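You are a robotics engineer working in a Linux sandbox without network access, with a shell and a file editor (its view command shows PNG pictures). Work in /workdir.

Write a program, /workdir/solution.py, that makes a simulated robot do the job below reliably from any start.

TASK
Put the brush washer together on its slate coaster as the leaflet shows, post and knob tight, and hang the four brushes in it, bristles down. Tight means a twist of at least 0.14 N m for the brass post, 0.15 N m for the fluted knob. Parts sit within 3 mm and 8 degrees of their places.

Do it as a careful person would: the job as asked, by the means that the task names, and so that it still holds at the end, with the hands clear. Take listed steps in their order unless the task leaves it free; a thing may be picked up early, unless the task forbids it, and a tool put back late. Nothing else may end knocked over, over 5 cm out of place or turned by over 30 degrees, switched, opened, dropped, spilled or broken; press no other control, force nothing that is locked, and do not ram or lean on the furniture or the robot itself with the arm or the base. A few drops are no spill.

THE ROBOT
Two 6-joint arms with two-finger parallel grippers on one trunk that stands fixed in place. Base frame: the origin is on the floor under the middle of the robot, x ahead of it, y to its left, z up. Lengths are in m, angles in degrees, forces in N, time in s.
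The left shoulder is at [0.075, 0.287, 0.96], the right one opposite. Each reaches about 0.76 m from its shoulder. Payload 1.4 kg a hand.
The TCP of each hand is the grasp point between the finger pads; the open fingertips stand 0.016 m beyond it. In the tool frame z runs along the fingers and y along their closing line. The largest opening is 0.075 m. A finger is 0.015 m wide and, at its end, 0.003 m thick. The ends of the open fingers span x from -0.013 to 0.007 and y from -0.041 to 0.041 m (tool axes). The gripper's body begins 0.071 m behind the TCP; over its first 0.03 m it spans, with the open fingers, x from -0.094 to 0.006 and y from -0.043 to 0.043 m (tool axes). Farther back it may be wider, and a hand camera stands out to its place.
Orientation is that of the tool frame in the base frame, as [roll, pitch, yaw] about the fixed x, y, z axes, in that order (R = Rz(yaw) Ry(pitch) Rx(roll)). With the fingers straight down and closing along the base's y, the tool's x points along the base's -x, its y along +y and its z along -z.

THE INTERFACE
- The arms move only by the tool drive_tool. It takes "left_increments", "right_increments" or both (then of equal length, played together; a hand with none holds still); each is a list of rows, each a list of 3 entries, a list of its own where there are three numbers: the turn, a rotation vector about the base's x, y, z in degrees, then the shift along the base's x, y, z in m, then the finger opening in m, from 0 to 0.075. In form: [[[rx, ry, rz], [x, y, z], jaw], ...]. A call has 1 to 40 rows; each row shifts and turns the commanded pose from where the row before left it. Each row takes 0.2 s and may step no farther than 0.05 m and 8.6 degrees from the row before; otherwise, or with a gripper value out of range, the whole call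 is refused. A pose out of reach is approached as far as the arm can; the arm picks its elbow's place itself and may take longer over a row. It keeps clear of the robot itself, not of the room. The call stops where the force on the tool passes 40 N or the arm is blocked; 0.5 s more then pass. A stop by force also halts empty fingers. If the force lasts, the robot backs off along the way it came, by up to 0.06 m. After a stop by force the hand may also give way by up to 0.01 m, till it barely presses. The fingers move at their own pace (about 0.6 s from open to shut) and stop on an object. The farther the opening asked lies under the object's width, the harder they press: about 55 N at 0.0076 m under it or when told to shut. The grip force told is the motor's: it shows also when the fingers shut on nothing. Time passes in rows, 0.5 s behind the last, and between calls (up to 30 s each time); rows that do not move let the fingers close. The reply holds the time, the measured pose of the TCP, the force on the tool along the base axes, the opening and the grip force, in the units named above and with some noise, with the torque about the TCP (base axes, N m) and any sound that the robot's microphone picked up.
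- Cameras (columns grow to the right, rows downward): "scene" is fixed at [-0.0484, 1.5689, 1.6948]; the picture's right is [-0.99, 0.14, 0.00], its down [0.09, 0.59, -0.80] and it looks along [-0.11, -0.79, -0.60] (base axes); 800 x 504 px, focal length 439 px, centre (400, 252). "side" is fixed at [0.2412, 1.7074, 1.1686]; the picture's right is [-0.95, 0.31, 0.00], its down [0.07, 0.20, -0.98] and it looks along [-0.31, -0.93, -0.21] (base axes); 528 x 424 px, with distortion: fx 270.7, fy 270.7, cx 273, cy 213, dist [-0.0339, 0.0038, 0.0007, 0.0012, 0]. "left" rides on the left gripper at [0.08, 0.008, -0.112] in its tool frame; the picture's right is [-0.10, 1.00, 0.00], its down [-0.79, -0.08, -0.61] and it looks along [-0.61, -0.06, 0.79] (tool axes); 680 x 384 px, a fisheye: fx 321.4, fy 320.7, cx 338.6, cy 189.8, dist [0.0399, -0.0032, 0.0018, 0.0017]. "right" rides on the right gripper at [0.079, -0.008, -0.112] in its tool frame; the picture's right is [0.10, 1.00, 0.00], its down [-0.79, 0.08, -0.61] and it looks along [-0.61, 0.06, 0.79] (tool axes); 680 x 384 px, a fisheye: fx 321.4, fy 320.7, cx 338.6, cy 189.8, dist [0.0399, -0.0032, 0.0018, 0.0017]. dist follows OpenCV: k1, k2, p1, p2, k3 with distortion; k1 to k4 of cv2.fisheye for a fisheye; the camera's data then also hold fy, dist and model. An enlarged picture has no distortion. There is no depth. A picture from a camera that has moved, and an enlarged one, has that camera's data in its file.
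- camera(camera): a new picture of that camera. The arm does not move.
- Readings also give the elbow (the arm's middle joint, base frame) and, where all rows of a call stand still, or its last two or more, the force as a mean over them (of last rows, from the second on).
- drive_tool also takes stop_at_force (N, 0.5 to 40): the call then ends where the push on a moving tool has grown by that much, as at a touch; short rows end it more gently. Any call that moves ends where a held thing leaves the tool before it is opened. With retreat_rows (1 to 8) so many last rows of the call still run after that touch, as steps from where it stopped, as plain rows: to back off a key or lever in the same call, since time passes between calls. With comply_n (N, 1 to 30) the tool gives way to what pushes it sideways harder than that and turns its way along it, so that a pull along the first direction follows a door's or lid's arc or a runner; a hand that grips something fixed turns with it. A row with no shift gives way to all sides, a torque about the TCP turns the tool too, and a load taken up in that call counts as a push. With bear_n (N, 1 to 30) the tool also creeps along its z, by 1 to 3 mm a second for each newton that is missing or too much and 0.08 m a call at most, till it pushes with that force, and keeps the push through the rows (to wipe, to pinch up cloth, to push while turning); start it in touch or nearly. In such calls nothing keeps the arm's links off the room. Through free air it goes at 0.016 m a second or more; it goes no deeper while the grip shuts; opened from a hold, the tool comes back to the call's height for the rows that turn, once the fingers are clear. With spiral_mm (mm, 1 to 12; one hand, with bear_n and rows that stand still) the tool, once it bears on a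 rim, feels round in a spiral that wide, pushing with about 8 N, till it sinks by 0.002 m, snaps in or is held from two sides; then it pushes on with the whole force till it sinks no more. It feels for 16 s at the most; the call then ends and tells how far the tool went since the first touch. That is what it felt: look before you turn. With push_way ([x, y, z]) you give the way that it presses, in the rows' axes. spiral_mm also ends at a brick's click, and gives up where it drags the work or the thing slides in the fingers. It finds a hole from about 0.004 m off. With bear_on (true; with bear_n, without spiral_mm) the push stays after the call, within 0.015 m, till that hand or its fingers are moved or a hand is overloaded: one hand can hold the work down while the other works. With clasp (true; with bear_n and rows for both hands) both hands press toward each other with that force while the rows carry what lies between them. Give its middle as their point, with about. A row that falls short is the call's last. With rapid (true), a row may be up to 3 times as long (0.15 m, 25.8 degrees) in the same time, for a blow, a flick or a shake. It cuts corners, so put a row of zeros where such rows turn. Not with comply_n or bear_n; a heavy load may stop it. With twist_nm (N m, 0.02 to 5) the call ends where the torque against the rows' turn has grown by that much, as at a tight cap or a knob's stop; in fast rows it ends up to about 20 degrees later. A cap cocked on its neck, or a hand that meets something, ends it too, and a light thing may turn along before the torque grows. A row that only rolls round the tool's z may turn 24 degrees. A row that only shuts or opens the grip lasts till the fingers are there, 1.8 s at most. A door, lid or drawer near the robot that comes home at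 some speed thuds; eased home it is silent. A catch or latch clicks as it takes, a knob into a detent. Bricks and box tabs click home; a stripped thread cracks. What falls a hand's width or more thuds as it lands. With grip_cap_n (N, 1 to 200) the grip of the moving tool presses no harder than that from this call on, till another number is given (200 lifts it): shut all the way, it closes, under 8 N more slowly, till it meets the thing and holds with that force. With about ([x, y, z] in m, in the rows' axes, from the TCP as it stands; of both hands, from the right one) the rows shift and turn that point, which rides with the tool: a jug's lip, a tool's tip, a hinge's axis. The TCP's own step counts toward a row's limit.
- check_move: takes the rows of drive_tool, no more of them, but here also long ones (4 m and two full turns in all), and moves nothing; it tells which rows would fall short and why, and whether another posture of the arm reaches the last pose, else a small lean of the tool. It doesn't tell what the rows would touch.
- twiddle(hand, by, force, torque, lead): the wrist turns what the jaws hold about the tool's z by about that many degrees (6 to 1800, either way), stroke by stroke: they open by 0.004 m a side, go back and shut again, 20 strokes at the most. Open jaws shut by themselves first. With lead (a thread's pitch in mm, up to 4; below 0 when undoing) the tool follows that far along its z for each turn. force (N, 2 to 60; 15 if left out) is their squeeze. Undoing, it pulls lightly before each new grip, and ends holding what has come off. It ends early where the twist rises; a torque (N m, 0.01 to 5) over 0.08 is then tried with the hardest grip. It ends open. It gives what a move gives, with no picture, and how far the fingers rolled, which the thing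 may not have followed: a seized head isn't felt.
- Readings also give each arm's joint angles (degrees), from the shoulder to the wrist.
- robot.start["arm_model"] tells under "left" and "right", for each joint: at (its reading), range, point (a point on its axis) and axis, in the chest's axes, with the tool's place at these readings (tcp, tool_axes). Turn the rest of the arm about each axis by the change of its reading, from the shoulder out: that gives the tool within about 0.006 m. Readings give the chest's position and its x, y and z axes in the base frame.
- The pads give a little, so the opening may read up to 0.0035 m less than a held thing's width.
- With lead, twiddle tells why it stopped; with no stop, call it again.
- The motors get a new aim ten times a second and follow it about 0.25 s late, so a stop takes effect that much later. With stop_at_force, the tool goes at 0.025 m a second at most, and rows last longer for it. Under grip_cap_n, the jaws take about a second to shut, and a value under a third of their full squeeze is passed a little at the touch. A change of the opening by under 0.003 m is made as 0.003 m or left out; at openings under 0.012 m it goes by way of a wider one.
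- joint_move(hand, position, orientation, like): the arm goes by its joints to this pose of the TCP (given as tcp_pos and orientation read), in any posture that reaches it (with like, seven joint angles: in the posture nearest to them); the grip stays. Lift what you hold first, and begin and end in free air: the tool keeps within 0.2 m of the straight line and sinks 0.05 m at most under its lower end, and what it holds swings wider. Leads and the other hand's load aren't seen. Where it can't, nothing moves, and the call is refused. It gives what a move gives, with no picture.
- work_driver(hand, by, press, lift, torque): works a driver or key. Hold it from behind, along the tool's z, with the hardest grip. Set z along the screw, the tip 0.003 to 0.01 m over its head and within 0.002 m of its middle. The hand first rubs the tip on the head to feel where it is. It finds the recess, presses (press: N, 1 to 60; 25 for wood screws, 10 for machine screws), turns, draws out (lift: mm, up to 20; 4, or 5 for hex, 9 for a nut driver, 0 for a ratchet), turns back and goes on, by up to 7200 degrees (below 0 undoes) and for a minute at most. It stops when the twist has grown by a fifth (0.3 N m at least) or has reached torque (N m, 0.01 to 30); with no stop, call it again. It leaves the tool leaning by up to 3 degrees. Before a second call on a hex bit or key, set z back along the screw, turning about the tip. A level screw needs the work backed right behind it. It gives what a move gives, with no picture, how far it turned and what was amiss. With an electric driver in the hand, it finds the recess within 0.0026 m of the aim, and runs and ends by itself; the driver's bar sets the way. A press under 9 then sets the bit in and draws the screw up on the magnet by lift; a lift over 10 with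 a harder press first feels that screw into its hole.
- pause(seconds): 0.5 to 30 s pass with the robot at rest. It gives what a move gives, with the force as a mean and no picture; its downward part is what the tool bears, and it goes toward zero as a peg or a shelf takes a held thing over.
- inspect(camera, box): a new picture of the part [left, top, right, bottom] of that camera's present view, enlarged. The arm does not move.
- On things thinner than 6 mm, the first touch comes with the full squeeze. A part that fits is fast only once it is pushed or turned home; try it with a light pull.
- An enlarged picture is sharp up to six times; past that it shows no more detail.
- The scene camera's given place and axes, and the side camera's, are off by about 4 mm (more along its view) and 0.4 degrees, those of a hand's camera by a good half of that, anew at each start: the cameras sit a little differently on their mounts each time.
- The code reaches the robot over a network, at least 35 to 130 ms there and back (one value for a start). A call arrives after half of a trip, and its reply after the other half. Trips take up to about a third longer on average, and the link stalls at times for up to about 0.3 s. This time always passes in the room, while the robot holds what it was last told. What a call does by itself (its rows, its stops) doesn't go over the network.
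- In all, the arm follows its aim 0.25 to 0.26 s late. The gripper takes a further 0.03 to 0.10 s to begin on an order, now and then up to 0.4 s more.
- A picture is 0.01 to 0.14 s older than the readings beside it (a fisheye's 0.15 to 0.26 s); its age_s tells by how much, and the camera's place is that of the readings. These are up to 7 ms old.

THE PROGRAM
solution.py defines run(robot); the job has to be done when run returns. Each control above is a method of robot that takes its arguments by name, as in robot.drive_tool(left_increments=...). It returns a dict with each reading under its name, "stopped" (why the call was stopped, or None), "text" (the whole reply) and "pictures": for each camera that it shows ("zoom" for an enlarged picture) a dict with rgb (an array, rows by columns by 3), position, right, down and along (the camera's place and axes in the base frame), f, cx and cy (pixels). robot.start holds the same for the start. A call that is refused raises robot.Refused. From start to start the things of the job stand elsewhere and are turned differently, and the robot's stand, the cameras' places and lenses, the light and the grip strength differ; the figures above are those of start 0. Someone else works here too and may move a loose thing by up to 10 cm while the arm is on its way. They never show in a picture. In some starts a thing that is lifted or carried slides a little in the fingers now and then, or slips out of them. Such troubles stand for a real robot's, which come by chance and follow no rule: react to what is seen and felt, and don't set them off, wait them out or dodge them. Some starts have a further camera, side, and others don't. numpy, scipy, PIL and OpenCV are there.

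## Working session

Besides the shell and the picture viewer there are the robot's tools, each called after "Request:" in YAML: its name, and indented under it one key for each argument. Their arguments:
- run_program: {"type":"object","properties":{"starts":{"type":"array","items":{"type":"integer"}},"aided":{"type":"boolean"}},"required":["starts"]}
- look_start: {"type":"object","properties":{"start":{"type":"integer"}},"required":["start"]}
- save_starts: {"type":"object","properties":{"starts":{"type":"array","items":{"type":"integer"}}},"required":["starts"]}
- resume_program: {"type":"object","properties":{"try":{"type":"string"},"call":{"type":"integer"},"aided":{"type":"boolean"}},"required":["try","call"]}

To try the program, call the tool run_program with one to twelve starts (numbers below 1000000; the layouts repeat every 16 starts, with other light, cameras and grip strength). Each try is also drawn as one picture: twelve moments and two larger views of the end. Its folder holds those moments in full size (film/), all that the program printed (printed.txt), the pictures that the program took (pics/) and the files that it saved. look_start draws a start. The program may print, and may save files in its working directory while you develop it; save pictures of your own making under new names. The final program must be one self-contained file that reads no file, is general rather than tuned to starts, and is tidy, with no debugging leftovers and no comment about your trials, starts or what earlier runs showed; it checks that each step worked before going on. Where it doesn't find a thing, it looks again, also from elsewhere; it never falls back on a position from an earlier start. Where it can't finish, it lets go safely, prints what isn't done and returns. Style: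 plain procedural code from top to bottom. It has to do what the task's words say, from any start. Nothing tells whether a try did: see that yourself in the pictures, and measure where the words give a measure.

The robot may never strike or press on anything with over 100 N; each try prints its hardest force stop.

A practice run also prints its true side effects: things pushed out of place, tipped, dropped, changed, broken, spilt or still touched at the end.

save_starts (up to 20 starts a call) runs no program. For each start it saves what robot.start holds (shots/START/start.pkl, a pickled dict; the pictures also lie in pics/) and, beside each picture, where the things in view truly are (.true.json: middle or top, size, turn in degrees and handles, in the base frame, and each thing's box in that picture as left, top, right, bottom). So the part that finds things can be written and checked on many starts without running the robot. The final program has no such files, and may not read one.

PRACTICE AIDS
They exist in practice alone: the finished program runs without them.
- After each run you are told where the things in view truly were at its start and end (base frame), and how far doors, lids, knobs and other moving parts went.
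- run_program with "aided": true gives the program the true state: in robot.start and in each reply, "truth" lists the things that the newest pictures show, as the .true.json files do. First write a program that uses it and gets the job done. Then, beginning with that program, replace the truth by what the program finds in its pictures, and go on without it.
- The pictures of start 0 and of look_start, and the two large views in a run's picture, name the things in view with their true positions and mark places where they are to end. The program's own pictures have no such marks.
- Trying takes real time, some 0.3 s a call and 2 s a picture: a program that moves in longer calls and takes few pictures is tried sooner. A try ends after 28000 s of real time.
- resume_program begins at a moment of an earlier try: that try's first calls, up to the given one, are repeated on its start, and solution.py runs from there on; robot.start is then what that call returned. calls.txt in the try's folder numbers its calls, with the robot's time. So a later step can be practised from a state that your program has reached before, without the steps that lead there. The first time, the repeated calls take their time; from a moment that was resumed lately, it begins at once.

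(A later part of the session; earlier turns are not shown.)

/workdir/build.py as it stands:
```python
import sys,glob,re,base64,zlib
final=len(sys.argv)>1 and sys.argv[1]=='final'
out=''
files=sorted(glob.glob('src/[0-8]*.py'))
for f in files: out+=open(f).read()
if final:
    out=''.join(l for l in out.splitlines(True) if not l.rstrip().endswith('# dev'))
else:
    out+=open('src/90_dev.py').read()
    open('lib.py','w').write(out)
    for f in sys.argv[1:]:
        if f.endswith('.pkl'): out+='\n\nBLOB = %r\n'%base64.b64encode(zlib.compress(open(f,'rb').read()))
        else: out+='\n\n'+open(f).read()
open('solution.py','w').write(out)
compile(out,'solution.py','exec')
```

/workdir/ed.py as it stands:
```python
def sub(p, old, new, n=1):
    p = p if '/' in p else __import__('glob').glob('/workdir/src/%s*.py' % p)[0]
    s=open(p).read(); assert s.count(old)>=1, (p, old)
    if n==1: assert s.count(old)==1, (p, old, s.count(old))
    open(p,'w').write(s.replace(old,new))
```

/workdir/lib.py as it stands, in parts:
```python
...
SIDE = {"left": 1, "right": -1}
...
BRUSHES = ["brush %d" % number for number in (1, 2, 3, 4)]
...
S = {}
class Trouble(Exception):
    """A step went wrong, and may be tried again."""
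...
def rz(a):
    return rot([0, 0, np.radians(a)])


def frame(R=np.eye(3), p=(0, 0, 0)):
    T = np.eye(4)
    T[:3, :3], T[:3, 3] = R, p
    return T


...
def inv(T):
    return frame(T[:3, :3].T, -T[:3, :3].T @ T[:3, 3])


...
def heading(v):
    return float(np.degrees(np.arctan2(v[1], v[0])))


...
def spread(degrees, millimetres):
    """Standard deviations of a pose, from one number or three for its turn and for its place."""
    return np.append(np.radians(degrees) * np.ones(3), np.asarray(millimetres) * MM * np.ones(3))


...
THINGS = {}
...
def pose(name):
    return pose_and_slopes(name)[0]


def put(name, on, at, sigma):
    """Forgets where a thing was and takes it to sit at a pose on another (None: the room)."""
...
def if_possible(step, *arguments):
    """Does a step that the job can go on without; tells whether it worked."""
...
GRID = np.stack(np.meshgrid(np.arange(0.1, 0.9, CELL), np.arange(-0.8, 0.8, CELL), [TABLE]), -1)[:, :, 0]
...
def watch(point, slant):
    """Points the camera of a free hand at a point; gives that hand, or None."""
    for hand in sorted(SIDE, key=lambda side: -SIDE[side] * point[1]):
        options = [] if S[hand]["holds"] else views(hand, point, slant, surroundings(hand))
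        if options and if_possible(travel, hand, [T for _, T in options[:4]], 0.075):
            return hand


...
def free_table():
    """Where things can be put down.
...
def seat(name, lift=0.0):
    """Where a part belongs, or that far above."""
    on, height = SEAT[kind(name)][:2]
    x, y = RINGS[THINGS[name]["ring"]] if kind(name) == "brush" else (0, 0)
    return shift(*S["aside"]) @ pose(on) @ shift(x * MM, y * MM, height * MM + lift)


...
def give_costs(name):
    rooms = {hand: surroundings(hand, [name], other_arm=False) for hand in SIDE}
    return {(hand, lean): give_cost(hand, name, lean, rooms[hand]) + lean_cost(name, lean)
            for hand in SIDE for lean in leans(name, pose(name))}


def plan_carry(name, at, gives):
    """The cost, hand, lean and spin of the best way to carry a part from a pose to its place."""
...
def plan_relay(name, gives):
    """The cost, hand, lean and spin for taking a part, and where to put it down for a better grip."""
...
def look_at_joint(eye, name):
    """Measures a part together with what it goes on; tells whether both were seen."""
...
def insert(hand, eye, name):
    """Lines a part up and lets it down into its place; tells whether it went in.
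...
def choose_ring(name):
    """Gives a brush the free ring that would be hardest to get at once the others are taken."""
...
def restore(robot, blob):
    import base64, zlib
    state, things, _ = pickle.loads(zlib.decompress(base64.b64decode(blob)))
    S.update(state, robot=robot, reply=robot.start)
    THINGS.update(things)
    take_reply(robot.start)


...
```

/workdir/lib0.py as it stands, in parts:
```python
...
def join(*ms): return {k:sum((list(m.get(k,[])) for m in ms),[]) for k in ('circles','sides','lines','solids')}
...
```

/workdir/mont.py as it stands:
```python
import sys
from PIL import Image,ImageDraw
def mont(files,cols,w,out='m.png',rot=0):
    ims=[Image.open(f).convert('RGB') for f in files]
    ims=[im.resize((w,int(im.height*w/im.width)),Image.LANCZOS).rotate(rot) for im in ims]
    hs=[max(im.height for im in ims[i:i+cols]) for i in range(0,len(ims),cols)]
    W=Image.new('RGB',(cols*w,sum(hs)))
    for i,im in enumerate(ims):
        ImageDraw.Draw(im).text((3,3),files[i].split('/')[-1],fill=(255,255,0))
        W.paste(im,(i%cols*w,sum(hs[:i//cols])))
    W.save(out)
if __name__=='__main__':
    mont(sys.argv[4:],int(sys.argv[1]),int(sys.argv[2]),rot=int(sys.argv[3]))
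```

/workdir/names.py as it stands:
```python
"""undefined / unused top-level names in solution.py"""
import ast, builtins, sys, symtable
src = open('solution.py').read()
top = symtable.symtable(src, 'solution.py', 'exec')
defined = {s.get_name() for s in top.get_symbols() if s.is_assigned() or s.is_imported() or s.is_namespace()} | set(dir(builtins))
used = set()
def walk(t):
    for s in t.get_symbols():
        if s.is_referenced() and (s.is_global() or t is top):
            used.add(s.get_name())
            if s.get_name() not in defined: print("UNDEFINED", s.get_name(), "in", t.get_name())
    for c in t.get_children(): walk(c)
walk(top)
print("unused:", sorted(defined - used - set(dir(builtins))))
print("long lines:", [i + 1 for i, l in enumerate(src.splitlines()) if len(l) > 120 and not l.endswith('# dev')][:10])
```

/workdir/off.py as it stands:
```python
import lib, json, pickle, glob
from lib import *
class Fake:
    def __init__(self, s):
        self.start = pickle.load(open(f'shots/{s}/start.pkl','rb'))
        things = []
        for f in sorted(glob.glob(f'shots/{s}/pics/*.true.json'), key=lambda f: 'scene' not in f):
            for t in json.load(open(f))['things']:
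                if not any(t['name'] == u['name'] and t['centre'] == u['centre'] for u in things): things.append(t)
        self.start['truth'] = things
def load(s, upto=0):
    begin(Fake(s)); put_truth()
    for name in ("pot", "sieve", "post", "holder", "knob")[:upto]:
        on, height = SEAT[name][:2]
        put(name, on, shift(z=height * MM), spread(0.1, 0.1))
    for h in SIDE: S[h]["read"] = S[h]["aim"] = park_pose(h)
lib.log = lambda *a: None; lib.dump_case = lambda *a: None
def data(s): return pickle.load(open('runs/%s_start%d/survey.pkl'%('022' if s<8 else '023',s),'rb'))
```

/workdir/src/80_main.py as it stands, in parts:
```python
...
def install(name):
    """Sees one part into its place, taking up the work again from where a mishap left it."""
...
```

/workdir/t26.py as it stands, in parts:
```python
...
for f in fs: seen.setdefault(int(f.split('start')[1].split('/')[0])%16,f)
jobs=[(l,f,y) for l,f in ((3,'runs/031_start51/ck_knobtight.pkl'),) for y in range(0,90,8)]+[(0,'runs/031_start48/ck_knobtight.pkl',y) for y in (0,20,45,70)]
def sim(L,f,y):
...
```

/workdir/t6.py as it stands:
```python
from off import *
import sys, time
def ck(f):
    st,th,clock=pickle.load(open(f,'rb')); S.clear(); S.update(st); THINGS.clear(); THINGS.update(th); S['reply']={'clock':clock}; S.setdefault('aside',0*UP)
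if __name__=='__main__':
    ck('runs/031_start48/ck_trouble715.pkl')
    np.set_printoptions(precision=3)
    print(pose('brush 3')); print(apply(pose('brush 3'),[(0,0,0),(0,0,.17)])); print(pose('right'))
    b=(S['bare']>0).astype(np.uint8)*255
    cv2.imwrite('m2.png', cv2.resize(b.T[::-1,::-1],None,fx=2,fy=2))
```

```bash
cd /workdir && cat > t27.py <<'EOF'
from t6 import *
import lib
jobs=[(3,'runs/031_start51/ck_knobtight.pkl',y) for y in (4,8,12,16,20,24,28,32,36)]+[(0,'runs/031_start48/ck_knobtight.pkl',45)]
def sim(f,y):
    ck(f)
    for h in SIDE: S[h]['barred']=[]
    if 'table' not in S: S['table']=free_table()
    THINGS['holder']['at']=THINGS['holder']['at']@frame(rz(y))
    out=[]
    for name in BRUSHES:
        txt=''
        for higher in (0,-16,14,-30):
            THINGS[name]['higher']=higher; choose_ring(name)
            gives=give_costs(name)
            c,hand,lean,spin=plan_carry(name,pose(name),gives)
            r=plan_relay(name,gives) if c>4 else (c,)
            k=min(gives,key=gives.get)
            txt+=' [h%d give %.1f %s%d direct %.1f relay %.1f]'%(higher,gives[k],k[0][0],k[1],c,r[0])
            if min(c,r[0])<np.inf: break
        p=seat(name)[:3,3]-pose('holder')[:3,3]
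        out.append('   ring at %.0f deg%s'%(heading(p),txt))
        put(name,'holder',inv(pose('holder'))@seat(name),spread(.1,.1))
    return out
for l,f,y in jobs[int(sys.argv[1])::2]:
    print(l,y,'\n'+'\n'.join(sim(f,y)[1:]),flush=True)
EOF
time (python3 t27.py 0 > o0.txt & python3 t27.py 1 > o1.txt; wait); cat o0.txt o1.txt | cut -c1-200
```

```text
3 4 
   ring at 164 deg [h0 give 0.4 r60 direct 4.8 relay 7.7]
   ring at -106 deg [h0 give 0.5 r55 direct 8.7 relay 8.1]
   ring at -16 deg [h0 give 0.7 r60 direct 4.5 relay 8.2]
3 12 
   ring at 172 deg [h0 give 0.4 r60 direct 5.1 relay 7.8]
   ring at -98 deg [h0 give 0.5 r55 direct inf relay 8.1]
   ring at -8 deg [h0 give 1.3 r55 direct 5.0 relay 8.8]
3 20 
   ring at -180 deg [h0 give 0.4 r60 direct 5.5 relay 7.9]
   ring at -90 deg [h0 give 0.5 r55 direct inf relay 8.1]
   ring at 0 deg [h0 give 1.5 r60 direct 6.9 relay 9.0]
3 28 
   ring at 8 deg [h0 give 0.2 r65 direct 5.0 relay 7.5]
   ring at -172 deg [h0 give 0.4 r60 direct 5.0 relay 8.0]
   ring at -82 deg [h0 give 0.5 r55 direct inf relay 8.2]
3 36 
   ring at 16 deg [h0 give 0.2 r65 direct 4.8 relay 7.4]
   ring at -74 deg [h0 give 0.4 r60 direct inf relay 7.9]
   ring at -164 deg [h0 give 0.5 r55 direct 7.1 relay 8.2]
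3 8 
   ring at 168 deg [h0 give 0.4 r60 direct 4.9 relay 7.7]
   ring at -102 deg [h0 give 0.5 r55 direct inf relay 8.1]
   ring at -12 deg [h0 give 1.1 r60 direct 4.8 relay 8.5]
3 16 
   ring at 176 deg [h0 give 0.4 r60 direct 5.3 relay 7.9]
   ring at -94 deg [h0 give 0.5 r55 direct inf relay 8.2]
   ring at -4 deg [h0 give 1.3 r55 direct 5.4 relay 8.8]
3 24 
   ring at 4 deg [h0 give 0.2 r65 direct 5.2 relay 7.5]
   ring at -176 deg [h0 give 0.4 r60 direct 4.8 relay 7.9]
   ring at -86 deg [h0 give 0.5 r55 direct inf relay 8.3]
3 32 
   ring at 12 deg [h0 give 0.2 r65 direct 4.9 relay 7.4]
   ring at -168 deg [h0 give 0.4 r60 direct 5.1 relay 8.0]
   ring at -78 deg [h0 give 0.5 r55 direct inf relay 8.2]
0 45 
   ring at 118 deg [h0 give 0.0 l65 direct 8.3 relay 10.4]
   ring at -152 deg [h0 give 0.0 r65 direct inf relay 11.1]
   ring at -62 deg [h0 give 0.1 r65 direct 8.2 relay 10.4]
real	1m5.023s
user	2m3.995s
sys	0m0.059s
```

```bash
cd /workdir && sed -n 66,90p src/80_main.py && cat > _e.py <<'EOF'
from ed import sub
sub('80', '''def run(robot):''', '''def check_washer():
    """Makes sure that what has been put together still stands."""
    eye = watch(seat("pot")[:3, 3], 30)
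    if eye and not look_at_joint(eye, "pot"):
        raise Trouble("the pot is not to be seen on the coaster any more, so none of the steps counts as done")


def run(robot):''')
sub('80', '''            if_possible(put_aside, hand, S[hand]["holds"])
        if_possible(park, hand)''', '''            if_possible(put_aside, hand, S[hand]["holds"])
    if left and "pot" not in left:
        if_possible(check_washer)
    for hand in SIDE:
        if_possible(park, hand)''')
EOF
python3 _e.py && python3 - <<'EOF'
import sys; sys.path.insert(0,'/workdir')
from t6 import *
ck('ck227.pkl')
S['bare']=np.zeros(GRID.shape[:2]); S['table']=free_table(); S['right']['jaw']=0.0215
pickle.dump(({k:v for k,v in S.items() if k not in('robot','reply')},THINGS,770),open('ck227b.pkl','wb'))
EOF
cat > dev/r227.py <<'EOF'
def run(robot):
    restore(robot, BLOB)
    install("brush 4")
    print("check:", if_possible(check_washer))
    for hand in SIDE:
        if_possible(park, hand)
EOF
python3 build.py ck227b.pkl dev/r227.py
```

```text
def run(robot):
    begin(robot)
    left = list(STEPS)
    try:
        survey()
        checkpoint("survey")  # dev
        while left:
            install(left[0])
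            left.pop(0)
        print("The brush washer is together and the four brushes hang in it.")
    except Exception as trouble:
        print("Stopped: %s. Not done: %s." % (trouble, ", ".join(left)))
    for hand in SIDE:
        if S[hand]["holds"]:
            if_possible(put_aside, hand, S[hand]["holds"])
        if_possible(park, hand)
```

Request:
resume_program:
  try: "039_start227"
  call: 521
  aided: true

```text
start 227: the program ran to its end; ended at 842 s after 40 calls; force stops 0; side effects: none; picture: runs/042_start227/film.png
truly, at the start (base frame, m): slate coaster middle [0.238, 0.044, 0.751], turned 83.0 degrees; steel rinsing pot middle [0.227, 0.236, 0.768], turned 118.0 degrees; sieve plate middle [0.467, 0.116, 0.76], turned 8.0 degrees; brush holder middle [0.441, 0.516, 0.751], turned 179.0 degrees; wash brush middle [0.433, -0.179, 0.76], turned -97.0 degrees; wash brush middle [0.427, -0.222, 0.76], turned -97.0 degrees; wash brush middle [0.422, -0.266, 0.76], turned -97.0 degrees; wash brush middle [0.417, -0.31, 0.76], turned -97.0 degrees; brass post middle [0.34, 0.284, 0.788], turned -90.0 degrees; fluted knob middle [0.401, -0.049, 0.749], turned -168.0 degrees; post block middle [0.34, 0.284, 0.752], turned -90.0 degrees; brush rest middle [0.425, -0.244, 0.751], turned -7.0 degrees
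truly, at the end (base frame, m): slate coaster middle [0.238, 0.044, 0.751], turned 82.0 degrees; steel rinsing pot middle [0.238, 0.044, 0.784], turned -170.0 degrees; sieve plate middle [0.238, 0.044, 0.78], turned 38.0 degrees; brush holder middle [0.239, 0.044, 0.863], turned 61.0 degrees; wash brush middle [0.214, 0.058, 0.872], turned -7.0 degrees; wash brush middle [0.225, 0.02, 0.872], turned -11.0 degrees; wash brush middle [0.253, 0.068, 0.872], turned 5.0 degrees; wash brush middle [0.264, 0.031, 0.872], turned -20.0 degrees; brass post middle [0.238, 0.044, 0.842], turned -61.0 degrees; fluted knob middle [0.238, 0.044, 0.883], turned 133.0 degrees; post block middle [0.337, 0.284, 0.752], turned -90.0 degrees; leaflet middle [0.646, 0.391, 0.873], turned -85.0 degrees; brush rest middle [0.425, -0.241, 0.751], turned -6.0 degrees
check: True
```

```bash
cd /workdir && cat > dev/r227.py <<'EOF'
def run(robot):
    restore(robot, BLOB)
    S["right"]["aim"] = S["right"]["read"]
    print("check:", if_possible(check_washer))
    for hand in SIDE:
        if_possible(park, hand)
EOF
python3 build.py ck227b.pkl dev/r227.py
```

```text
(no output)
```

Request:
resume_program:
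  try: "039_start227"
  call: 522
  aided: true

```text
start 227: the program ran to its end; ended at 792 s after 4 calls; force stops 0; side effects: none; picture: runs/043_start227/film.png
truly, at the start (base frame, m): slate coaster middle [0.238, 0.044, 0.751], turned 83.0 degrees; steel rinsing pot middle [0.227, 0.236, 0.768], turned 118.0 degrees; sieve plate middle [0.467, 0.116, 0.76], turned 8.0 degrees; brush holder middle [0.441, 0.516, 0.751], turned 179.0 degrees; wash brush middle [0.433, -0.179, 0.76], turned -97.0 degrees; wash brush middle [0.427, -0.222, 0.76], turned -97.0 degrees; wash brush middle [0.422, -0.266, 0.76], turned -97.0 degrees; wash brush middle [0.417, -0.31, 0.76], turned -97.0 degrees; brass post middle [0.34, 0.284, 0.788], turned -90.0 degrees; fluted knob middle [0.401, -0.049, 0.749], turned -168.0 degrees; post block middle [0.34, 0.284, 0.752], turned -90.0 degrees; brush rest middle [0.425, -0.244, 0.751], turned -7.0 degrees
truly, at the end (base frame, m): slate coaster middle [0.238, 0.044, 0.751], turned 82.0 degrees; steel rinsing pot middle [0.31, -0.095, 0.786], turned 80.0 degrees; sieve plate middle [0.306, -0.094, 0.785], turned -100.0 degrees; brush holder middle [0.387, -0.109, 0.786], turned -100.0 degrees; wash brush middle [0.426, -0.12, 0.755], turned 76.0 degrees; wash brush middle [0.412, -0.087, 0.767], turned 59.0 degrees; wash brush middle [0.479, -0.032, 0.747], turned 77.0 degrees; wash brush middle [0.418, -0.306, 0.76], turned -96.0 degrees; brass post middle [0.367, -0.106, 0.786], turned 80.0 degrees; fluted knob middle [0.407, -0.113, 0.786], turned -100.0 degrees; post block middle [0.337, 0.284, 0.752], turned -90.0 degrees; leaflet middle [0.646, 0.391, 0.873], turned -85.0 degrees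; brush rest middle [0.425, -0.241, 0.751], turned -6.0 degrees
check washer: the pot is not to be seen on the coaster any more, so none of the steps counts as done
check: False
```

```bash
cd /workdir && python3 build.py final && python3 names.py && grep -nE "\blog\(|DEV|checkpoint|truth|open\(|# dev" solution.py | grep -v "np.log(" ; diff final_038.py solution.py | grep -c '^[<>]'; cp solution.py final_044.py
```

```text
unused: ['ConvexHull', '_', 'run']
long lines: []
55
```

Request:
run_program:
  starts: [236,237,238,239,240,241,242,243,244,245,246,247]
  aided: false

```text
start 236: the program ran to its end; ended at 935 s after 592 calls; force stops 0; side effects: none; picture: runs/044_start236/film.png
truly, at the start (base frame, m): slate coaster middle [0.455, -0.025, 0.751], turned 94.0 degrees; steel rinsing pot middle [0.358, 0.245, 0.768], turned -5.0 degrees; sieve plate middle [0.5, 0.206, 0.76], turned -160.0 degrees; brush holder middle [0.572, 0.521, 0.751], turned -167.0 degrees; wash brush middle [0.451, -0.188, 0.76], turned -83.0 degrees; wash brush middle [0.456, -0.232, 0.76], turned -83.0 degrees; wash brush middle [0.461, -0.275, 0.76], turned -83.0 degrees; wash brush middle [0.467, -0.319, 0.76], turned -83.0 degrees; brass post middle [0.42, 0.421, 0.788], turned -115.0 degrees; fluted knob middle [0.558, 0.062, 0.749], turned -175.0 degrees; post block middle [0.42, 0.421, 0.752], turned -115.0 degrees; brush rest middle [0.459, -0.253, 0.751], turned 7.0 degrees
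truly, at the end (base frame, m): slate coaster middle [0.455, -0.025, 0.751], turned 94.0 degrees; steel rinsing pot middle [0.455, -0.024, 0.784], turned -27.0 degrees; sieve plate middle [0.455, -0.024, 0.78], turned 155.0 degrees; brush holder middle [0.456, -0.025, 0.863], turned -56.0 degrees; wash brush middle [0.471, -0.047, 0.872], turned -98.0 degrees; wash brush middle [0.432, -0.04, 0.872], turned -82.0 degrees; wash brush middle [0.44, -0.001, 0.872], turned -80.0 degrees; wash brush middle [0.478, -0.009, 0.872], turned -80.0 degrees; brass post middle [0.455, -0.024, 0.842], turned 156.0 degrees; fluted knob middle [0.455, -0.024, 0.883], turned -29.0 degrees; post block middle [0.416, 0.419, 0.752], turned -115.0 degrees; brush rest middle [0.459, -0.252, 0.751], turned 8.0 degrees
pot: the pot is not where it was
The brush washer is together and the four brushes hang in it.

start 237: the program ran to its end; ended at 856 s after 591 calls; force stops 0; side effects: none; picture: runs/044_start237/film.png
truly, at the start (base frame, m): slate coaster middle [0.529, -0.11, 0.751], turned -69.0 degrees; steel rinsing pot middle [0.494, 0.204, 0.768], turned -176.0 degrees; sieve plate middle [0.477, 0.071, 0.76], turned 175.0 degrees; brush holder middle [0.433, 0.336, 0.751], turned 164.0 degrees; wash brush middle [0.396, -0.26, 0.76], turned -97.0 degrees; wash brush middle [0.391, -0.304, 0.76], turned -97.0 degrees; wash brush middle [0.386, -0.347, 0.76], turned -97.0 degrees; wash brush middle [0.381, -0.391, 0.76], turned -97.0 degrees; brass post middle [0.59, 0.235, 0.788], turned -83.0 degrees; fluted knob middle [0.563, 0.078, 0.749], turned -44.0 degrees; brush rest middle [0.389, -0.325, 0.751], turned -7.0 degrees; post block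 middle [0.59, 0.235, 0.752], turned -83.0 degrees
truly, at the end (base frame, m): slate coaster middle [0.53, -0.11, 0.751], turned -69.0 degrees; steel rinsing pot middle [0.529, -0.109, 0.784], turned 111.0 degrees; sieve plate middle [0.529, -0.109, 0.78], turned 111.0 degrees; brush holder middle [0.528, -0.109, 0.863], turned -32.0 degrees; wash brush middle [0.543, -0.085, 0.872], turned -65.0 degrees; wash brush middle [0.552, -0.123, 0.872], turned -75.0 degrees; wash brush middle [0.505, -0.094, 0.872], turned -67.0 degrees; wash brush middle [0.514, -0.133, 0.872], turned -76.0 degrees; brass post middle [0.529, -0.109, 0.842], turned -173.0 degrees; fluted knob middle [0.529, -0.109, 0.883], turned 74.0 degrees; brush rest middle [0.389, -0.324, 0.751], turned -6.0 degrees
The brush washer is together and the four brushes hang in it.

start 238: the program ran to its end; ended at 882 s after 591 calls; force stops 0; side effects: none; picture: runs/044_start238/film.png
truly, at the start (base frame, m): slate coaster middle [0.475, 0.067, 0.751], turned 7.0 degrees; steel rinsing pot middle [0.331, 0.259, 0.768], turned 78.0 degrees; sieve plate middle [0.56, 0.258, 0.76], turned -155.0 degrees; brush holder middle [0.39, 0.461, 0.751], turned 112.0 degrees; wash brush middle [0.487, -0.151, 0.76], turned -69.0 degrees; wash brush middle [0.503, -0.192, 0.76], turned -69.0 degrees; wash brush middle [0.519, -0.233, 0.76], turned -69.0 degrees; wash brush middle [0.535, -0.274, 0.76], turned -69.0 degrees; brass post middle [0.416, 0.361, 0.788], turned -98.0 degrees; fluted knob middle [0.422, -0.068, 0.749], turned 49.0 degrees; post block middle [0.416, 0.361, 0.752], turned -98.0 degrees; brush rest middle [0.511, -0.213, 0.751], turned 21.0 degrees
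truly, at the end (base frame, m): slate coaster middle [0.475, 0.067, 0.751], turned 7.0 degrees; steel rinsing pot middle [0.474, 0.067, 0.784], turned 0.0 degrees; sieve plate middle [0.474, 0.067, 0.78], turned 125.0 degrees; brush holder middle [0.475, 0.067, 0.863], turned -143.0 degrees; wash brush middle [0.497, 0.084, 0.872], turned -68.0 degrees; wash brush middle [0.452, 0.05, 0.872], turned -148.0 degrees; wash brush middle [0.491, 0.044, 0.872], turned 17.0 degrees; wash brush middle [0.458, 0.088, 0.872], turned -98.0 degrees; brass post middle [0.474, 0.067, 0.842], turned 128.0 degrees; fluted knob middle [0.474, 0.067, 0.883], turned -161.0 degrees; post block middle [0.409, 0.361, 0.752], turned -98.0 degrees; brush rest middle [0.51, -0.213, 0.751], turned 21.0 degrees
The brush washer is together and the four brushes hang in it.

start 239: the program ran to its end; ended at 907 s after 579 calls; force stops 0; side effects: none; picture: runs/044_start239/film.png
truly, at the start (base frame, m): slate coaster middle [0.425, 0.005, 0.751], turned -106.0 degrees; steel rinsing pot middle [0.228, 0.175, 0.768], turned -58.0 degrees; sieve plate middle [0.378, 0.208, 0.76], turned -12.0 degrees; brush holder middle [0.212, 0.33, 0.751], turned -174.0 degrees; wash brush middle [0.449, -0.187, 0.76], turned -114.0 degrees; wash brush middle [0.431, -0.227, 0.76], turned -114.0 degrees; wash brush middle [0.413, -0.268, 0.76], turned -114.0 degrees; wash brush middle [0.395, -0.308, 0.76], turned -114.0 degrees; brass post middle [0.331, 0.32, 0.788], turned -115.0 degrees; fluted knob middle [0.254, 0.021, 0.749], turned -88.0 degrees; brush rest middle [0.422, -0.248, 0.751], turned -24.0 degrees; post block middle [0.331, 0.32, 0.752], turned -115.0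 degrees; leaflet middle [0.652, 0.227, 0.873], turned -85.0 degrees
truly, at the end (base frame, m): slate coaster middle [0.425, 0.005, 0.751], turned -107.0 degrees; steel rinsing pot middle [0.426, 0.004, 0.784], turned 26.0 degrees; sieve plate middle [0.426, 0.004, 0.78], turned 10.0 degrees; brush holder middle [0.425, 0.004, 0.863], turned -2.0 degrees; wash brush middle [0.424, -0.025, 0.872], turned -24.0 degrees; wash brush middle [0.398, 0.005, 0.872], turned -83.0 degrees; wash brush middle [0.427, 0.033, 0.872], turned -40.0 degrees; wash brush middle [0.453, 0.003, 0.872], turned -55.0 degrees; brass post middle [0.426, 0.004, 0.842], turned -139.0 degrees; fluted knob middle [0.426, 0.004, 0.883], turned 121.0 degrees; post block middle [0.325, 0.32, 0.752], turned -115.0 degrees; brush rest middle [0.422, -0.246, 0.751], turned -23.0 degrees
holder: the holder is not where it was
The brush washer is together and the four brushes hang in it.

start 240: the program ran to its end; ended at 764 s after 516 calls; force stops 0; side effects: none; picture: runs/044_start240/film.png
truly, at the start (base frame, m): slate coaster middle [0.388, -0.022, 0.751], turned 1.0 degrees; steel rinsing pot middle [0.593, -0.163, 0.768], turned -94.0 degrees; sieve plate middle [0.557, -0.002, 0.76], turned 24.0 degrees; brush holder middle [0.438, 0.276, 0.751], turned 58.0 degrees; wash brush middle [0.487, -0.272, 0.76], turned -97.0 degrees; wash brush middle [0.482, -0.316, 0.76], turned -97.0 degrees; wash brush middle [0.476, -0.36, 0.76], turned -97.0 degrees; wash brush middle [0.47, -0.403, 0.76], turned -97.0 degrees; brass post middle [0.599, 0.276, 0.788], turned -87.0 degrees; fluted knob middle [0.489, -0.187, 0.749], turned -84.0 degrees; brush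 rest middle [0.479, -0.338, 0.751], turned -7.0 degrees; post block middle [0.599, 0.276, 0.752], turned -87.0 degrees
truly, at the end (base frame, m): slate coaster middle [0.388, -0.022, 0.751], turned 1.0 degrees; steel rinsing pot middle [0.388, -0.022, 0.784], turned 57.0 degrees; sieve plate middle [0.388, -0.022, 0.78], turned 156.0 degrees; brush holder middle [0.388, -0.022, 0.863], turned -9.0 degrees; wash brush middle [0.415, -0.027, 0.872], turned -100.0 degrees; wash brush middle [0.383, -0.05, 0.872], turned -111.0 degrees; wash brush middle [0.359, -0.018, 0.872], turned -90.0 degrees; wash brush middle [0.392, 0.006, 0.872], turned -58.0 degrees; brass post middle [0.388, -0.022, 0.842], turned -4.0 degrees; fluted knob middle [0.388, -0.022, 0.883], turned -92.0 degrees; brush rest middle [0.479, -0.337, 0.751], turned -7.0 degrees
holder: the holder is not where it was
The brush washer is together and the four brushes hang in it.

start 241: the program ran to its end; ended at 833 s after 542 calls; force stops 0; side effects: none; picture: runs/044_start241/film.png
truly, at the start (base frame, m): slate coaster middle [0.323, 0.071, 0.751], turned 25.0 degrees; steel rinsing pot middle [0.283, 0.27, 0.768], turned 178.0 degrees; sieve plate middle [0.54, 0.122, 0.76], turned 137.0 degrees; brush holder middle [0.369, 0.433, 0.751], turned -172.0 degrees; wash brush middle [0.422, -0.112, 0.76], turned -85.0 degrees; wash brush middle [0.426, -0.156, 0.76], turned -85.0 degrees; wash brush middle [0.429, -0.2, 0.76], turned -85.0 degrees; wash brush middle [0.433, -0.244, 0.76], turned -85.0 degrees; brass post middle [0.466, 0.339, 0.788], turned -52.0 degrees; fluted knob middle [0.579, -0.057, 0.749], turned -153.0 degrees; post block middle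 [0.466, 0.339, 0.752], turned -52.0 degrees; brush rest middle [0.427, -0.178, 0.751], turned 5.0 degrees; leaflet middle [0.702, 0.439, 0.873], turned -98.0 degrees
truly, at the end (base frame, m): slate coaster middle [0.323, 0.071, 0.751], turned 25.0 degrees; steel rinsing pot middle [0.323, 0.071, 0.784], turned 125.0 degrees; sieve plate middle [0.323, 0.071, 0.78], turned 53.0 degrees; brush holder middle [0.323, 0.071, 0.863], turned -90.0 degrees; wash brush middle [0.323, 0.098, 0.872], turned -69.0 degrees; wash brush middle [0.295, 0.071, 0.872], turned -9.0 degrees; wash brush middle [0.323, 0.042, 0.872], turned -37.0 degrees; wash brush middle [0.351, 0.071, 0.872], turned -56.0 degrees; brass post middle [0.323, 0.071, 0.842], turned 171.0 degrees; fluted knob middle [0.323, 0.071, 0.883], turned 8.0 degrees; post block middle [0.458, 0.339, 0.752], turned -52.0 degrees; leaflet middle [0.702, 0.439, 0.873], turned -98.0 degrees
The brush washer is together and the four brushes hang in it.

start 242: the program ran to its end; ended at 824 s after 576 calls; force stops 0; side effects: none; picture: runs/044_start242/film.png
truly, at the start (base frame, m): slate coaster middle [0.35, 0.003, 0.751], turned 74.0 degrees; steel rinsing pot middle [0.304, 0.358, 0.768], turned 173.0 degrees; sieve plate middle [0.388, 0.171, 0.76], turned -73.0 degrees; brush holder middle [0.316, 0.538, 0.751], turned -95.0 degrees; wash brush middle [0.414, -0.187, 0.76], turned -85.0 degrees; wash brush middle [0.417, -0.231, 0.76], turned -85.0 degrees; wash brush middle [0.421, -0.275, 0.76], turned -85.0 degrees; wash brush middle [0.424, -0.318, 0.76], turned -85.0 degrees; brass post middle [0.432, 0.397, 0.788], turned -62.0 degrees; fluted knob middle [0.474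, 0.0, 0.749], turned 1.0 degrees; brush rest middle [0.419, -0.253, 0.751], turned 5.0 degrees; post block middle [0.432, 0.397, 0.752], turned -62.0 degrees; leaflet middle [0.608, 0.316, 0.873], turned -83.0 degrees
truly, at the end (base frame, m): slate coaster middle [0.35, 0.003, 0.751], turned 74.0 degrees; steel rinsing pot middle [0.349, 0.003, 0.784], turned 31.0 degrees; sieve plate middle [0.35, 0.003, 0.78], turned -159.0 degrees; brush holder middle [0.35, 0.003, 0.863], turned -46.0 degrees; wash brush middle [0.33, 0.023, 0.872], turned -10.0 degrees; wash brush middle [0.369, -0.017, 0.872], turned -20.0 degrees; wash brush middle [0.329, -0.016, 0.872], turned 12.0 degrees; wash brush middle [0.369, 0.022, 0.872], turned -15.0 degrees; brass post middle [0.349, 0.003, 0.842], turned 162.0 degrees; fluted knob middle [0.349, 0.003, 0.883], turned 142.0 degrees; post block middle [0.421, 0.395, 0.752], turned -60.0 degrees; brush rest middle [0.419, -0.252, 0.751], turned 5.0 degrees; leaflet middle [0.608, 0.316, 0.873], turned -83.0 degrees
post: stopped in row 5 (left hand): the held thing left the tool; the commanded pose is now the measured one
The brush washer is together and the four brushes hang in it.

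start 243: the program ran to its end; ended at 856 s after 588 calls; force stops 0; side effects: none; picture: runs/044_start243/film.png
truly, at the start (base frame, m): slate coaster middle [0.238, 0.044, 0.751], turned 83.0 degrees; steel rinsing pot middle [0.227, 0.236, 0.768], turned 118.0 degrees; sieve plate middle [0.467, 0.116, 0.76], turned 8.0 degrees; brush holder middle [0.441, 0.516, 0.751], turned 179.0 degrees; wash brush middle [0.433, -0.179, 0.76], turned -97.0 degrees; wash brush middle [0.427, -0.222, 0.76], turned -97.0 degrees; wash brush middle [0.422, -0.266, 0.76], turned -97.0 degrees; wash brush middle [0.417, -0.31, 0.76], turned -97.0 degrees; brass post middle [0.34, 0.284, 0.788], turned -90.0 degrees; fluted knob middle [0.401, -0.049, 0.749], turned -168.0 degrees; post block middle [0.34, 0.284, 0.752], turned -90.0 degrees; brush rest middle [0.425, -0.244, 0.751], turned -7.0 degrees
truly, at the end (base frame, m): slate coaster middle [0.238, 0.044, 0.751], turned 82.0 degrees; steel rinsing pot middle [0.239, 0.044, 0.784], turned -158.0 degrees; sieve plate middle [0.239, 0.044, 0.78], turned 37.0 degrees; brush holder middle [0.239, 0.044, 0.863], turned 68.0 degrees; wash brush middle [0.213, 0.054, 0.872], turned 24.0 degrees; wash brush middle [0.265, 0.034, 0.872], turned 27.0 degrees; wash brush middle [0.228, 0.018, 0.872], turned 31.0 degrees; wash brush middle [0.249, 0.069, 0.872], turned 12.0 degrees; brass post middle [0.239, 0.044, 0.842], turned -63.0 degrees; fluted knob middle [0.239, 0.044, 0.883], turned 136.0 degrees; post block middle [0.335, 0.284, 0.752], turned -90.0 degrees; leaflet middle [0.646, 0.391, 0.873], turned -85.0 degrees; brush rest middle [0.424, -0.245, 0.751], turned -7.0 degrees
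pot: the pot is not where it was
knob: a pose was out of reach of the left arm
The brush washer is together and the four brushes hang in it.

start 244: the program ran to its end; ended at 1009 s after 653 calls; force stops 0; side effects: none; picture: runs/044_start244/film.png
truly, at the start (base frame, m): slate coaster middle [0.385, 0.06, 0.751], turned -43.0 degrees; steel rinsing pot middle [0.331, 0.241, 0.768], turned 101.0 degrees; sieve plate middle [0.472, 0.268, 0.76], turned 76.0 degrees; brush holder middle [0.361, 0.384, 0.751], turned 165.0 degrees; wash brush middle [0.554, -0.111, 0.76], turned -92.0 degrees; wash brush middle [0.552, -0.154, 0.76], turned -92.0 degrees; wash brush middle [0.55, -0.198, 0.76], turned -92.0 degrees; wash brush middle [0.548, -0.242, 0.76], turned -92.0 degrees; brass post middle [0.522, 0.371, 0.788], turned -130.0 degrees; fluted knob middle [0.601, -0.001, 0.749], turned 171.0 degrees; post block middle [0.522, 0.371, 0.752], turned -130.0 degrees; leaflet middle [0.717, 0.271, 0.873], turned -91.0 degrees
truly, at the end (base frame, m): slate coaster middle [0.385, 0.06, 0.751], turned -44.0 degrees; steel rinsing pot middle [0.385, 0.06, 0.784], turned -160.0 degrees; sieve plate middle [0.385, 0.06, 0.78], turned 151.0 degrees; brush holder middle [0.385, 0.061, 0.863], turned 60.0 degrees; wash brush middle [0.37, 0.036, 0.872], turned -105.0 degrees; wash brush middle [0.36, 0.074, 0.872], turned -112.0 degrees; wash brush middle [0.399, 0.084, 0.872], turned -87.0 degrees; wash brush middle [0.409, 0.047, 0.872], turned -22.0 degrees; brass post middle [0.385, 0.06, 0.842], turned -66.0 degrees; fluted knob middle [0.385, 0.06, 0.883], turned 147.0 degrees; post block middle [0.516, 0.371, 0.752],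 turned -130.0 degrees
holder: the holder is not where it was
The brush washer is together and the four brushes hang in it.

start 245: the program ran to its end; ended at 748 s after 505 calls; force stops 0; side effects: none; picture: runs/044_start245/film.png
truly, at the start (base frame, m): slate coaster middle [0.384, 0.067, 0.751], turned -92.0 degrees; steel rinsing pot middle [0.309, 0.235, 0.768], turned 4.0 degrees; sieve plate middle [0.512, 0.232, 0.76], turned -8.0 degrees; brush holder middle [0.455, 0.458, 0.751], turned -123.0 degrees; wash brush middle [0.378, -0.152, 0.76], turned -122.0 degrees; wash brush middle [0.355, -0.189, 0.76], turned -122.0 degrees; wash brush middle [0.332, -0.227, 0.76], turned -122.0 degrees; wash brush middle [0.309, -0.264, 0.76], turned -122.0 degrees; brass post middle [0.51, 0.36, 0.788], turned -90.0 degrees; fluted knob middle [0.52, -0.063, 0.749], turned -55.0 degrees; brush rest middle [0.343, -0.208, 0.751], turned -32.0 degrees; post block middle [0.51, 0.36, 0.752], turned -90.0 degrees
truly, at the end (base frame, m): slate coaster middle [0.384, 0.067, 0.751], turned -93.0 degrees; steel rinsing pot middle [0.384, 0.067, 0.784], turned 115.0 degrees; sieve plate middle [0.384, 0.067, 0.78], turned 80.0 degrees; brush holder middle [0.384, 0.066, 0.863], turned 138.0 degrees; wash brush middle [0.405, 0.048, 0.872], turned -44.0 degrees; wash brush middle [0.402, 0.087, 0.872], turned -41.0 degrees; wash brush middle [0.365, 0.046, 0.872], turned -52.0 degrees; wash brush middle [0.362, 0.085, 0.872], turned -53.0 degrees; brass post middle [0.384, 0.067, 0.842], turned -75.0 degrees; fluted knob middle [0.384, 0.067, 0.883], turned -111.0 degrees; post block middle [0.504, 0.36, 0.752], turned -90.0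 degrees; brush rest middle [0.344, -0.206, 0.751], turned -30.0 degrees
The brush washer is together and the four brushes hang in it.

start 246: the program ran to its end; ended at 900 s after 627 calls; force stops 0; side effects: none; picture: runs/044_start246/film.png
truly, at the start (base frame, m): slate coaster middle [0.47, -0.202, 0.751], turned -4.0 degrees; steel rinsing pot middle [0.277, -0.153, 0.768], turned -99.0 degrees; sieve plate middle [0.407, 0.01, 0.76], turned -104.0 degrees; brush holder middle [0.288, 0.088, 0.751], turned -81.0 degrees; wash brush middle [0.432, -0.369, 0.76], turned -87.0 degrees; wash brush middle [0.434, -0.413, 0.76], turned -87.0 degrees; wash brush middle [0.436, -0.457, 0.76], turned -87.0 degrees; wash brush middle [0.438, -0.501, 0.76], turned -87.0 degrees; brass post middle [0.558, 0.105, 0.788], turned -87.0 degrees; fluted knob middle [0.313, -0.326, 0.749], turned 98.0 degrees; brush rest middle [0.435, -0.435, 0.751], turned 3.0 degrees; post block middle [0.558, 0.105, 0.752], turned -87.0 degrees
truly, at the end (base frame, m): slate coaster middle [0.47, -0.201, 0.751], turned -4.0 degrees; steel rinsing pot middle [0.47, -0.203, 0.784], turned -49.0 degrees; sieve plate middle [0.47, -0.203, 0.78], turned -38.0 degrees; brush holder middle [0.469, -0.202, 0.863], turned -168.0 degrees; wash brush middle [0.497, -0.196, 0.872], turned -49.0 degrees; wash brush middle [0.441, -0.208, 0.872], turned -30.0 degrees; wash brush middle [0.463, -0.174, 0.872], turned -83.0 degrees; wash brush middle [0.474, -0.23, 0.872], turned -23.0 degrees; brass post middle [0.47, -0.203, 0.842], turned -23.0 degrees; fluted knob middle [0.47, -0.203, 0.883], turned 61.0 degrees; brush rest middle [0.434, -0.438, 0.751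], turned 2.0 degrees
pot: the pot is not where it was
sieve: stopped in row 4 (right hand): the held thing left the tool; the commanded pose is now the measured one
The brush washer is together and the four brushes hang in it.

start 247: the program ran to its end; ended at 879 s after 584 calls; force stops 0; side effects: none; picture: runs/044_start247/film.png
truly, at the start (base frame, m): slate coaster middle [0.467, -0.032, 0.751], turned 180.0 degrees; steel rinsing pot middle [0.371, 0.253, 0.768], turned 32.0 degrees; sieve plate middle [0.547, 0.211, 0.76], turned -128.0 degrees; brush holder middle [0.451, 0.492, 0.751], turned -68.0 degrees; wash brush middle [0.412, -0.22, 0.76], turned -84.0 degrees; wash brush middle [0.417, -0.264, 0.76], turned -84.0 degrees; wash brush middle [0.422, -0.307, 0.76], turned -84.0 degrees; wash brush middle [0.426, -0.351, 0.76], turned -84.0 degrees; brass post middle [0.584, 0.377, 0.788], turned -122.0 degrees; fluted knob middle [0.606, 0.08, 0.749], turned -14.0 degrees; brush rest middle [0.419, -0.286, 0.751], turned 6.0 degrees; post block middle [0.584, 0.377, 0.752], turned -122.0 degrees
truly, at the end (base frame, m): slate coaster middle [0.467, -0.032, 0.751], turned 180.0 degrees; steel rinsing pot middle [0.466, -0.031, 0.784], turned -24.0 degrees; sieve plate middle [0.466, -0.032, 0.78], turned -179.0 degrees; brush holder middle [0.467, -0.031, 0.863], turned 42.0 degrees; wash brush middle [0.487, -0.012, 0.872], turned -50.0 degrees; wash brush middle [0.485, -0.052, 0.872], turned -56.0 degrees; wash brush middle [0.448, -0.01, 0.872], turned -43.0 degrees; wash brush middle [0.445, -0.051, 0.872], turned -10.0 degrees; brass post middle [0.466, -0.031, 0.842], turned 151.0 degrees; fluted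 knob middle [0.466, -0.031, 0.883], turned 130.0 degrees; brush rest middle [0.419, -0.285, 0.751], turned 7.0 degrees; post block middle [0.579, 0.376, 0.752], turned -122.0 degrees
The brush washer is together and the four brushes hang in it.
```

```bash
cd /workdir; grep -l "out of reach" runs/0[23][0-9]_start*/log.txt | tr '\n' ' '; echo; for f in runs/031_start51 runs/029_start35; do grep -n -B6 -A6 "out of reach" $f/log.txt | grep -v "truth:" | cut -c1-260 | tail -24; done; files=""; for s in $(seq 236 247); do f=$(ls runs/044_start$s/pics/*zoom*.png | sort -V | tail -1); files="$files $f"; done; python3 mont.py 4 380 180 $files
```

```text
runs/020_start9/log.txt runs/027_start16/log.txt runs/027_start18/log.txt runs/027_start19/log.txt runs/027_start22/log.txt runs/027_start24/log.txt runs/029_start35/log.txt runs/029_start38/log.txt runs/032_start56/log.txt runs/033_start72/log.txt runs/033_start75/log.txt runs/035_start83/log.txt runs/035_start98/log.txt 
374-[ 467|1315]    stroke 189 push 2.5 twist [0.1] h 1.75 knob -76/0/875 holder 101/0/852 brass 23/0/800 pot -94/0/756 coaster 83/0/740
375-[ 470|1321]   fit129 left x2.4 sur 2 knob 0.85/305 d0.3mm 0.0deg | pot 0.85/580 d0.1mm 0.1deg | coaster 0.75/594 d0.2mm 0.0deg
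377-[ 480|1354]    stroke 189 push 2.5 twist [0.08] h 1.09 knob 97/0/875 holder 101/0/852 brass 23/0/800 pot -95/0/756 coaster 83/0/740
378-[ 482|1361]   fit130 left x2.3 sur 2 knob 0.83/305 d0.7mm 0.1deg | pot 0.83/583 d0.7mm 0.0deg | coaster 0.73/598 d0.3mm 0.0deg
380:[ 492|1396]   TEXT left hand out of reach, approached as far as the arm can: row 1 (row 1: the arm can't take that pose from this posture; short by 0.0 m and 3.0 degrees)
381:[ 492|1396] TROUBLE knob a pose was out of reach of the left arm
382-[ 492|1396] CHECKPOINT trouble492 clock 492.3
383-[ 496|1401] CHECKPOINT knob clock 495.7
384-[ 496|1401] strokes (-93.0, 'right', 'knob', 10, np.float64(-31.259771258896905), np.float64(158.7402287411031))
385-[ 507|1416]   fit131 right x3.7 sur 12 knob 0.84/300 d3.4mm 0.5deg | pot 0.92/559 d3.8mm 0.6deg | coaster 0.91/324 d3.8mm 0.5deg
387-[ 510|1423]   fit132 right x2.7 sur 7 knob 0.89/320 d1.6mm 1.1deg | pot 0.91/611 d3.9mm 1.2deg | coaster 0.83/424 d4.2mm 1.1deg
```

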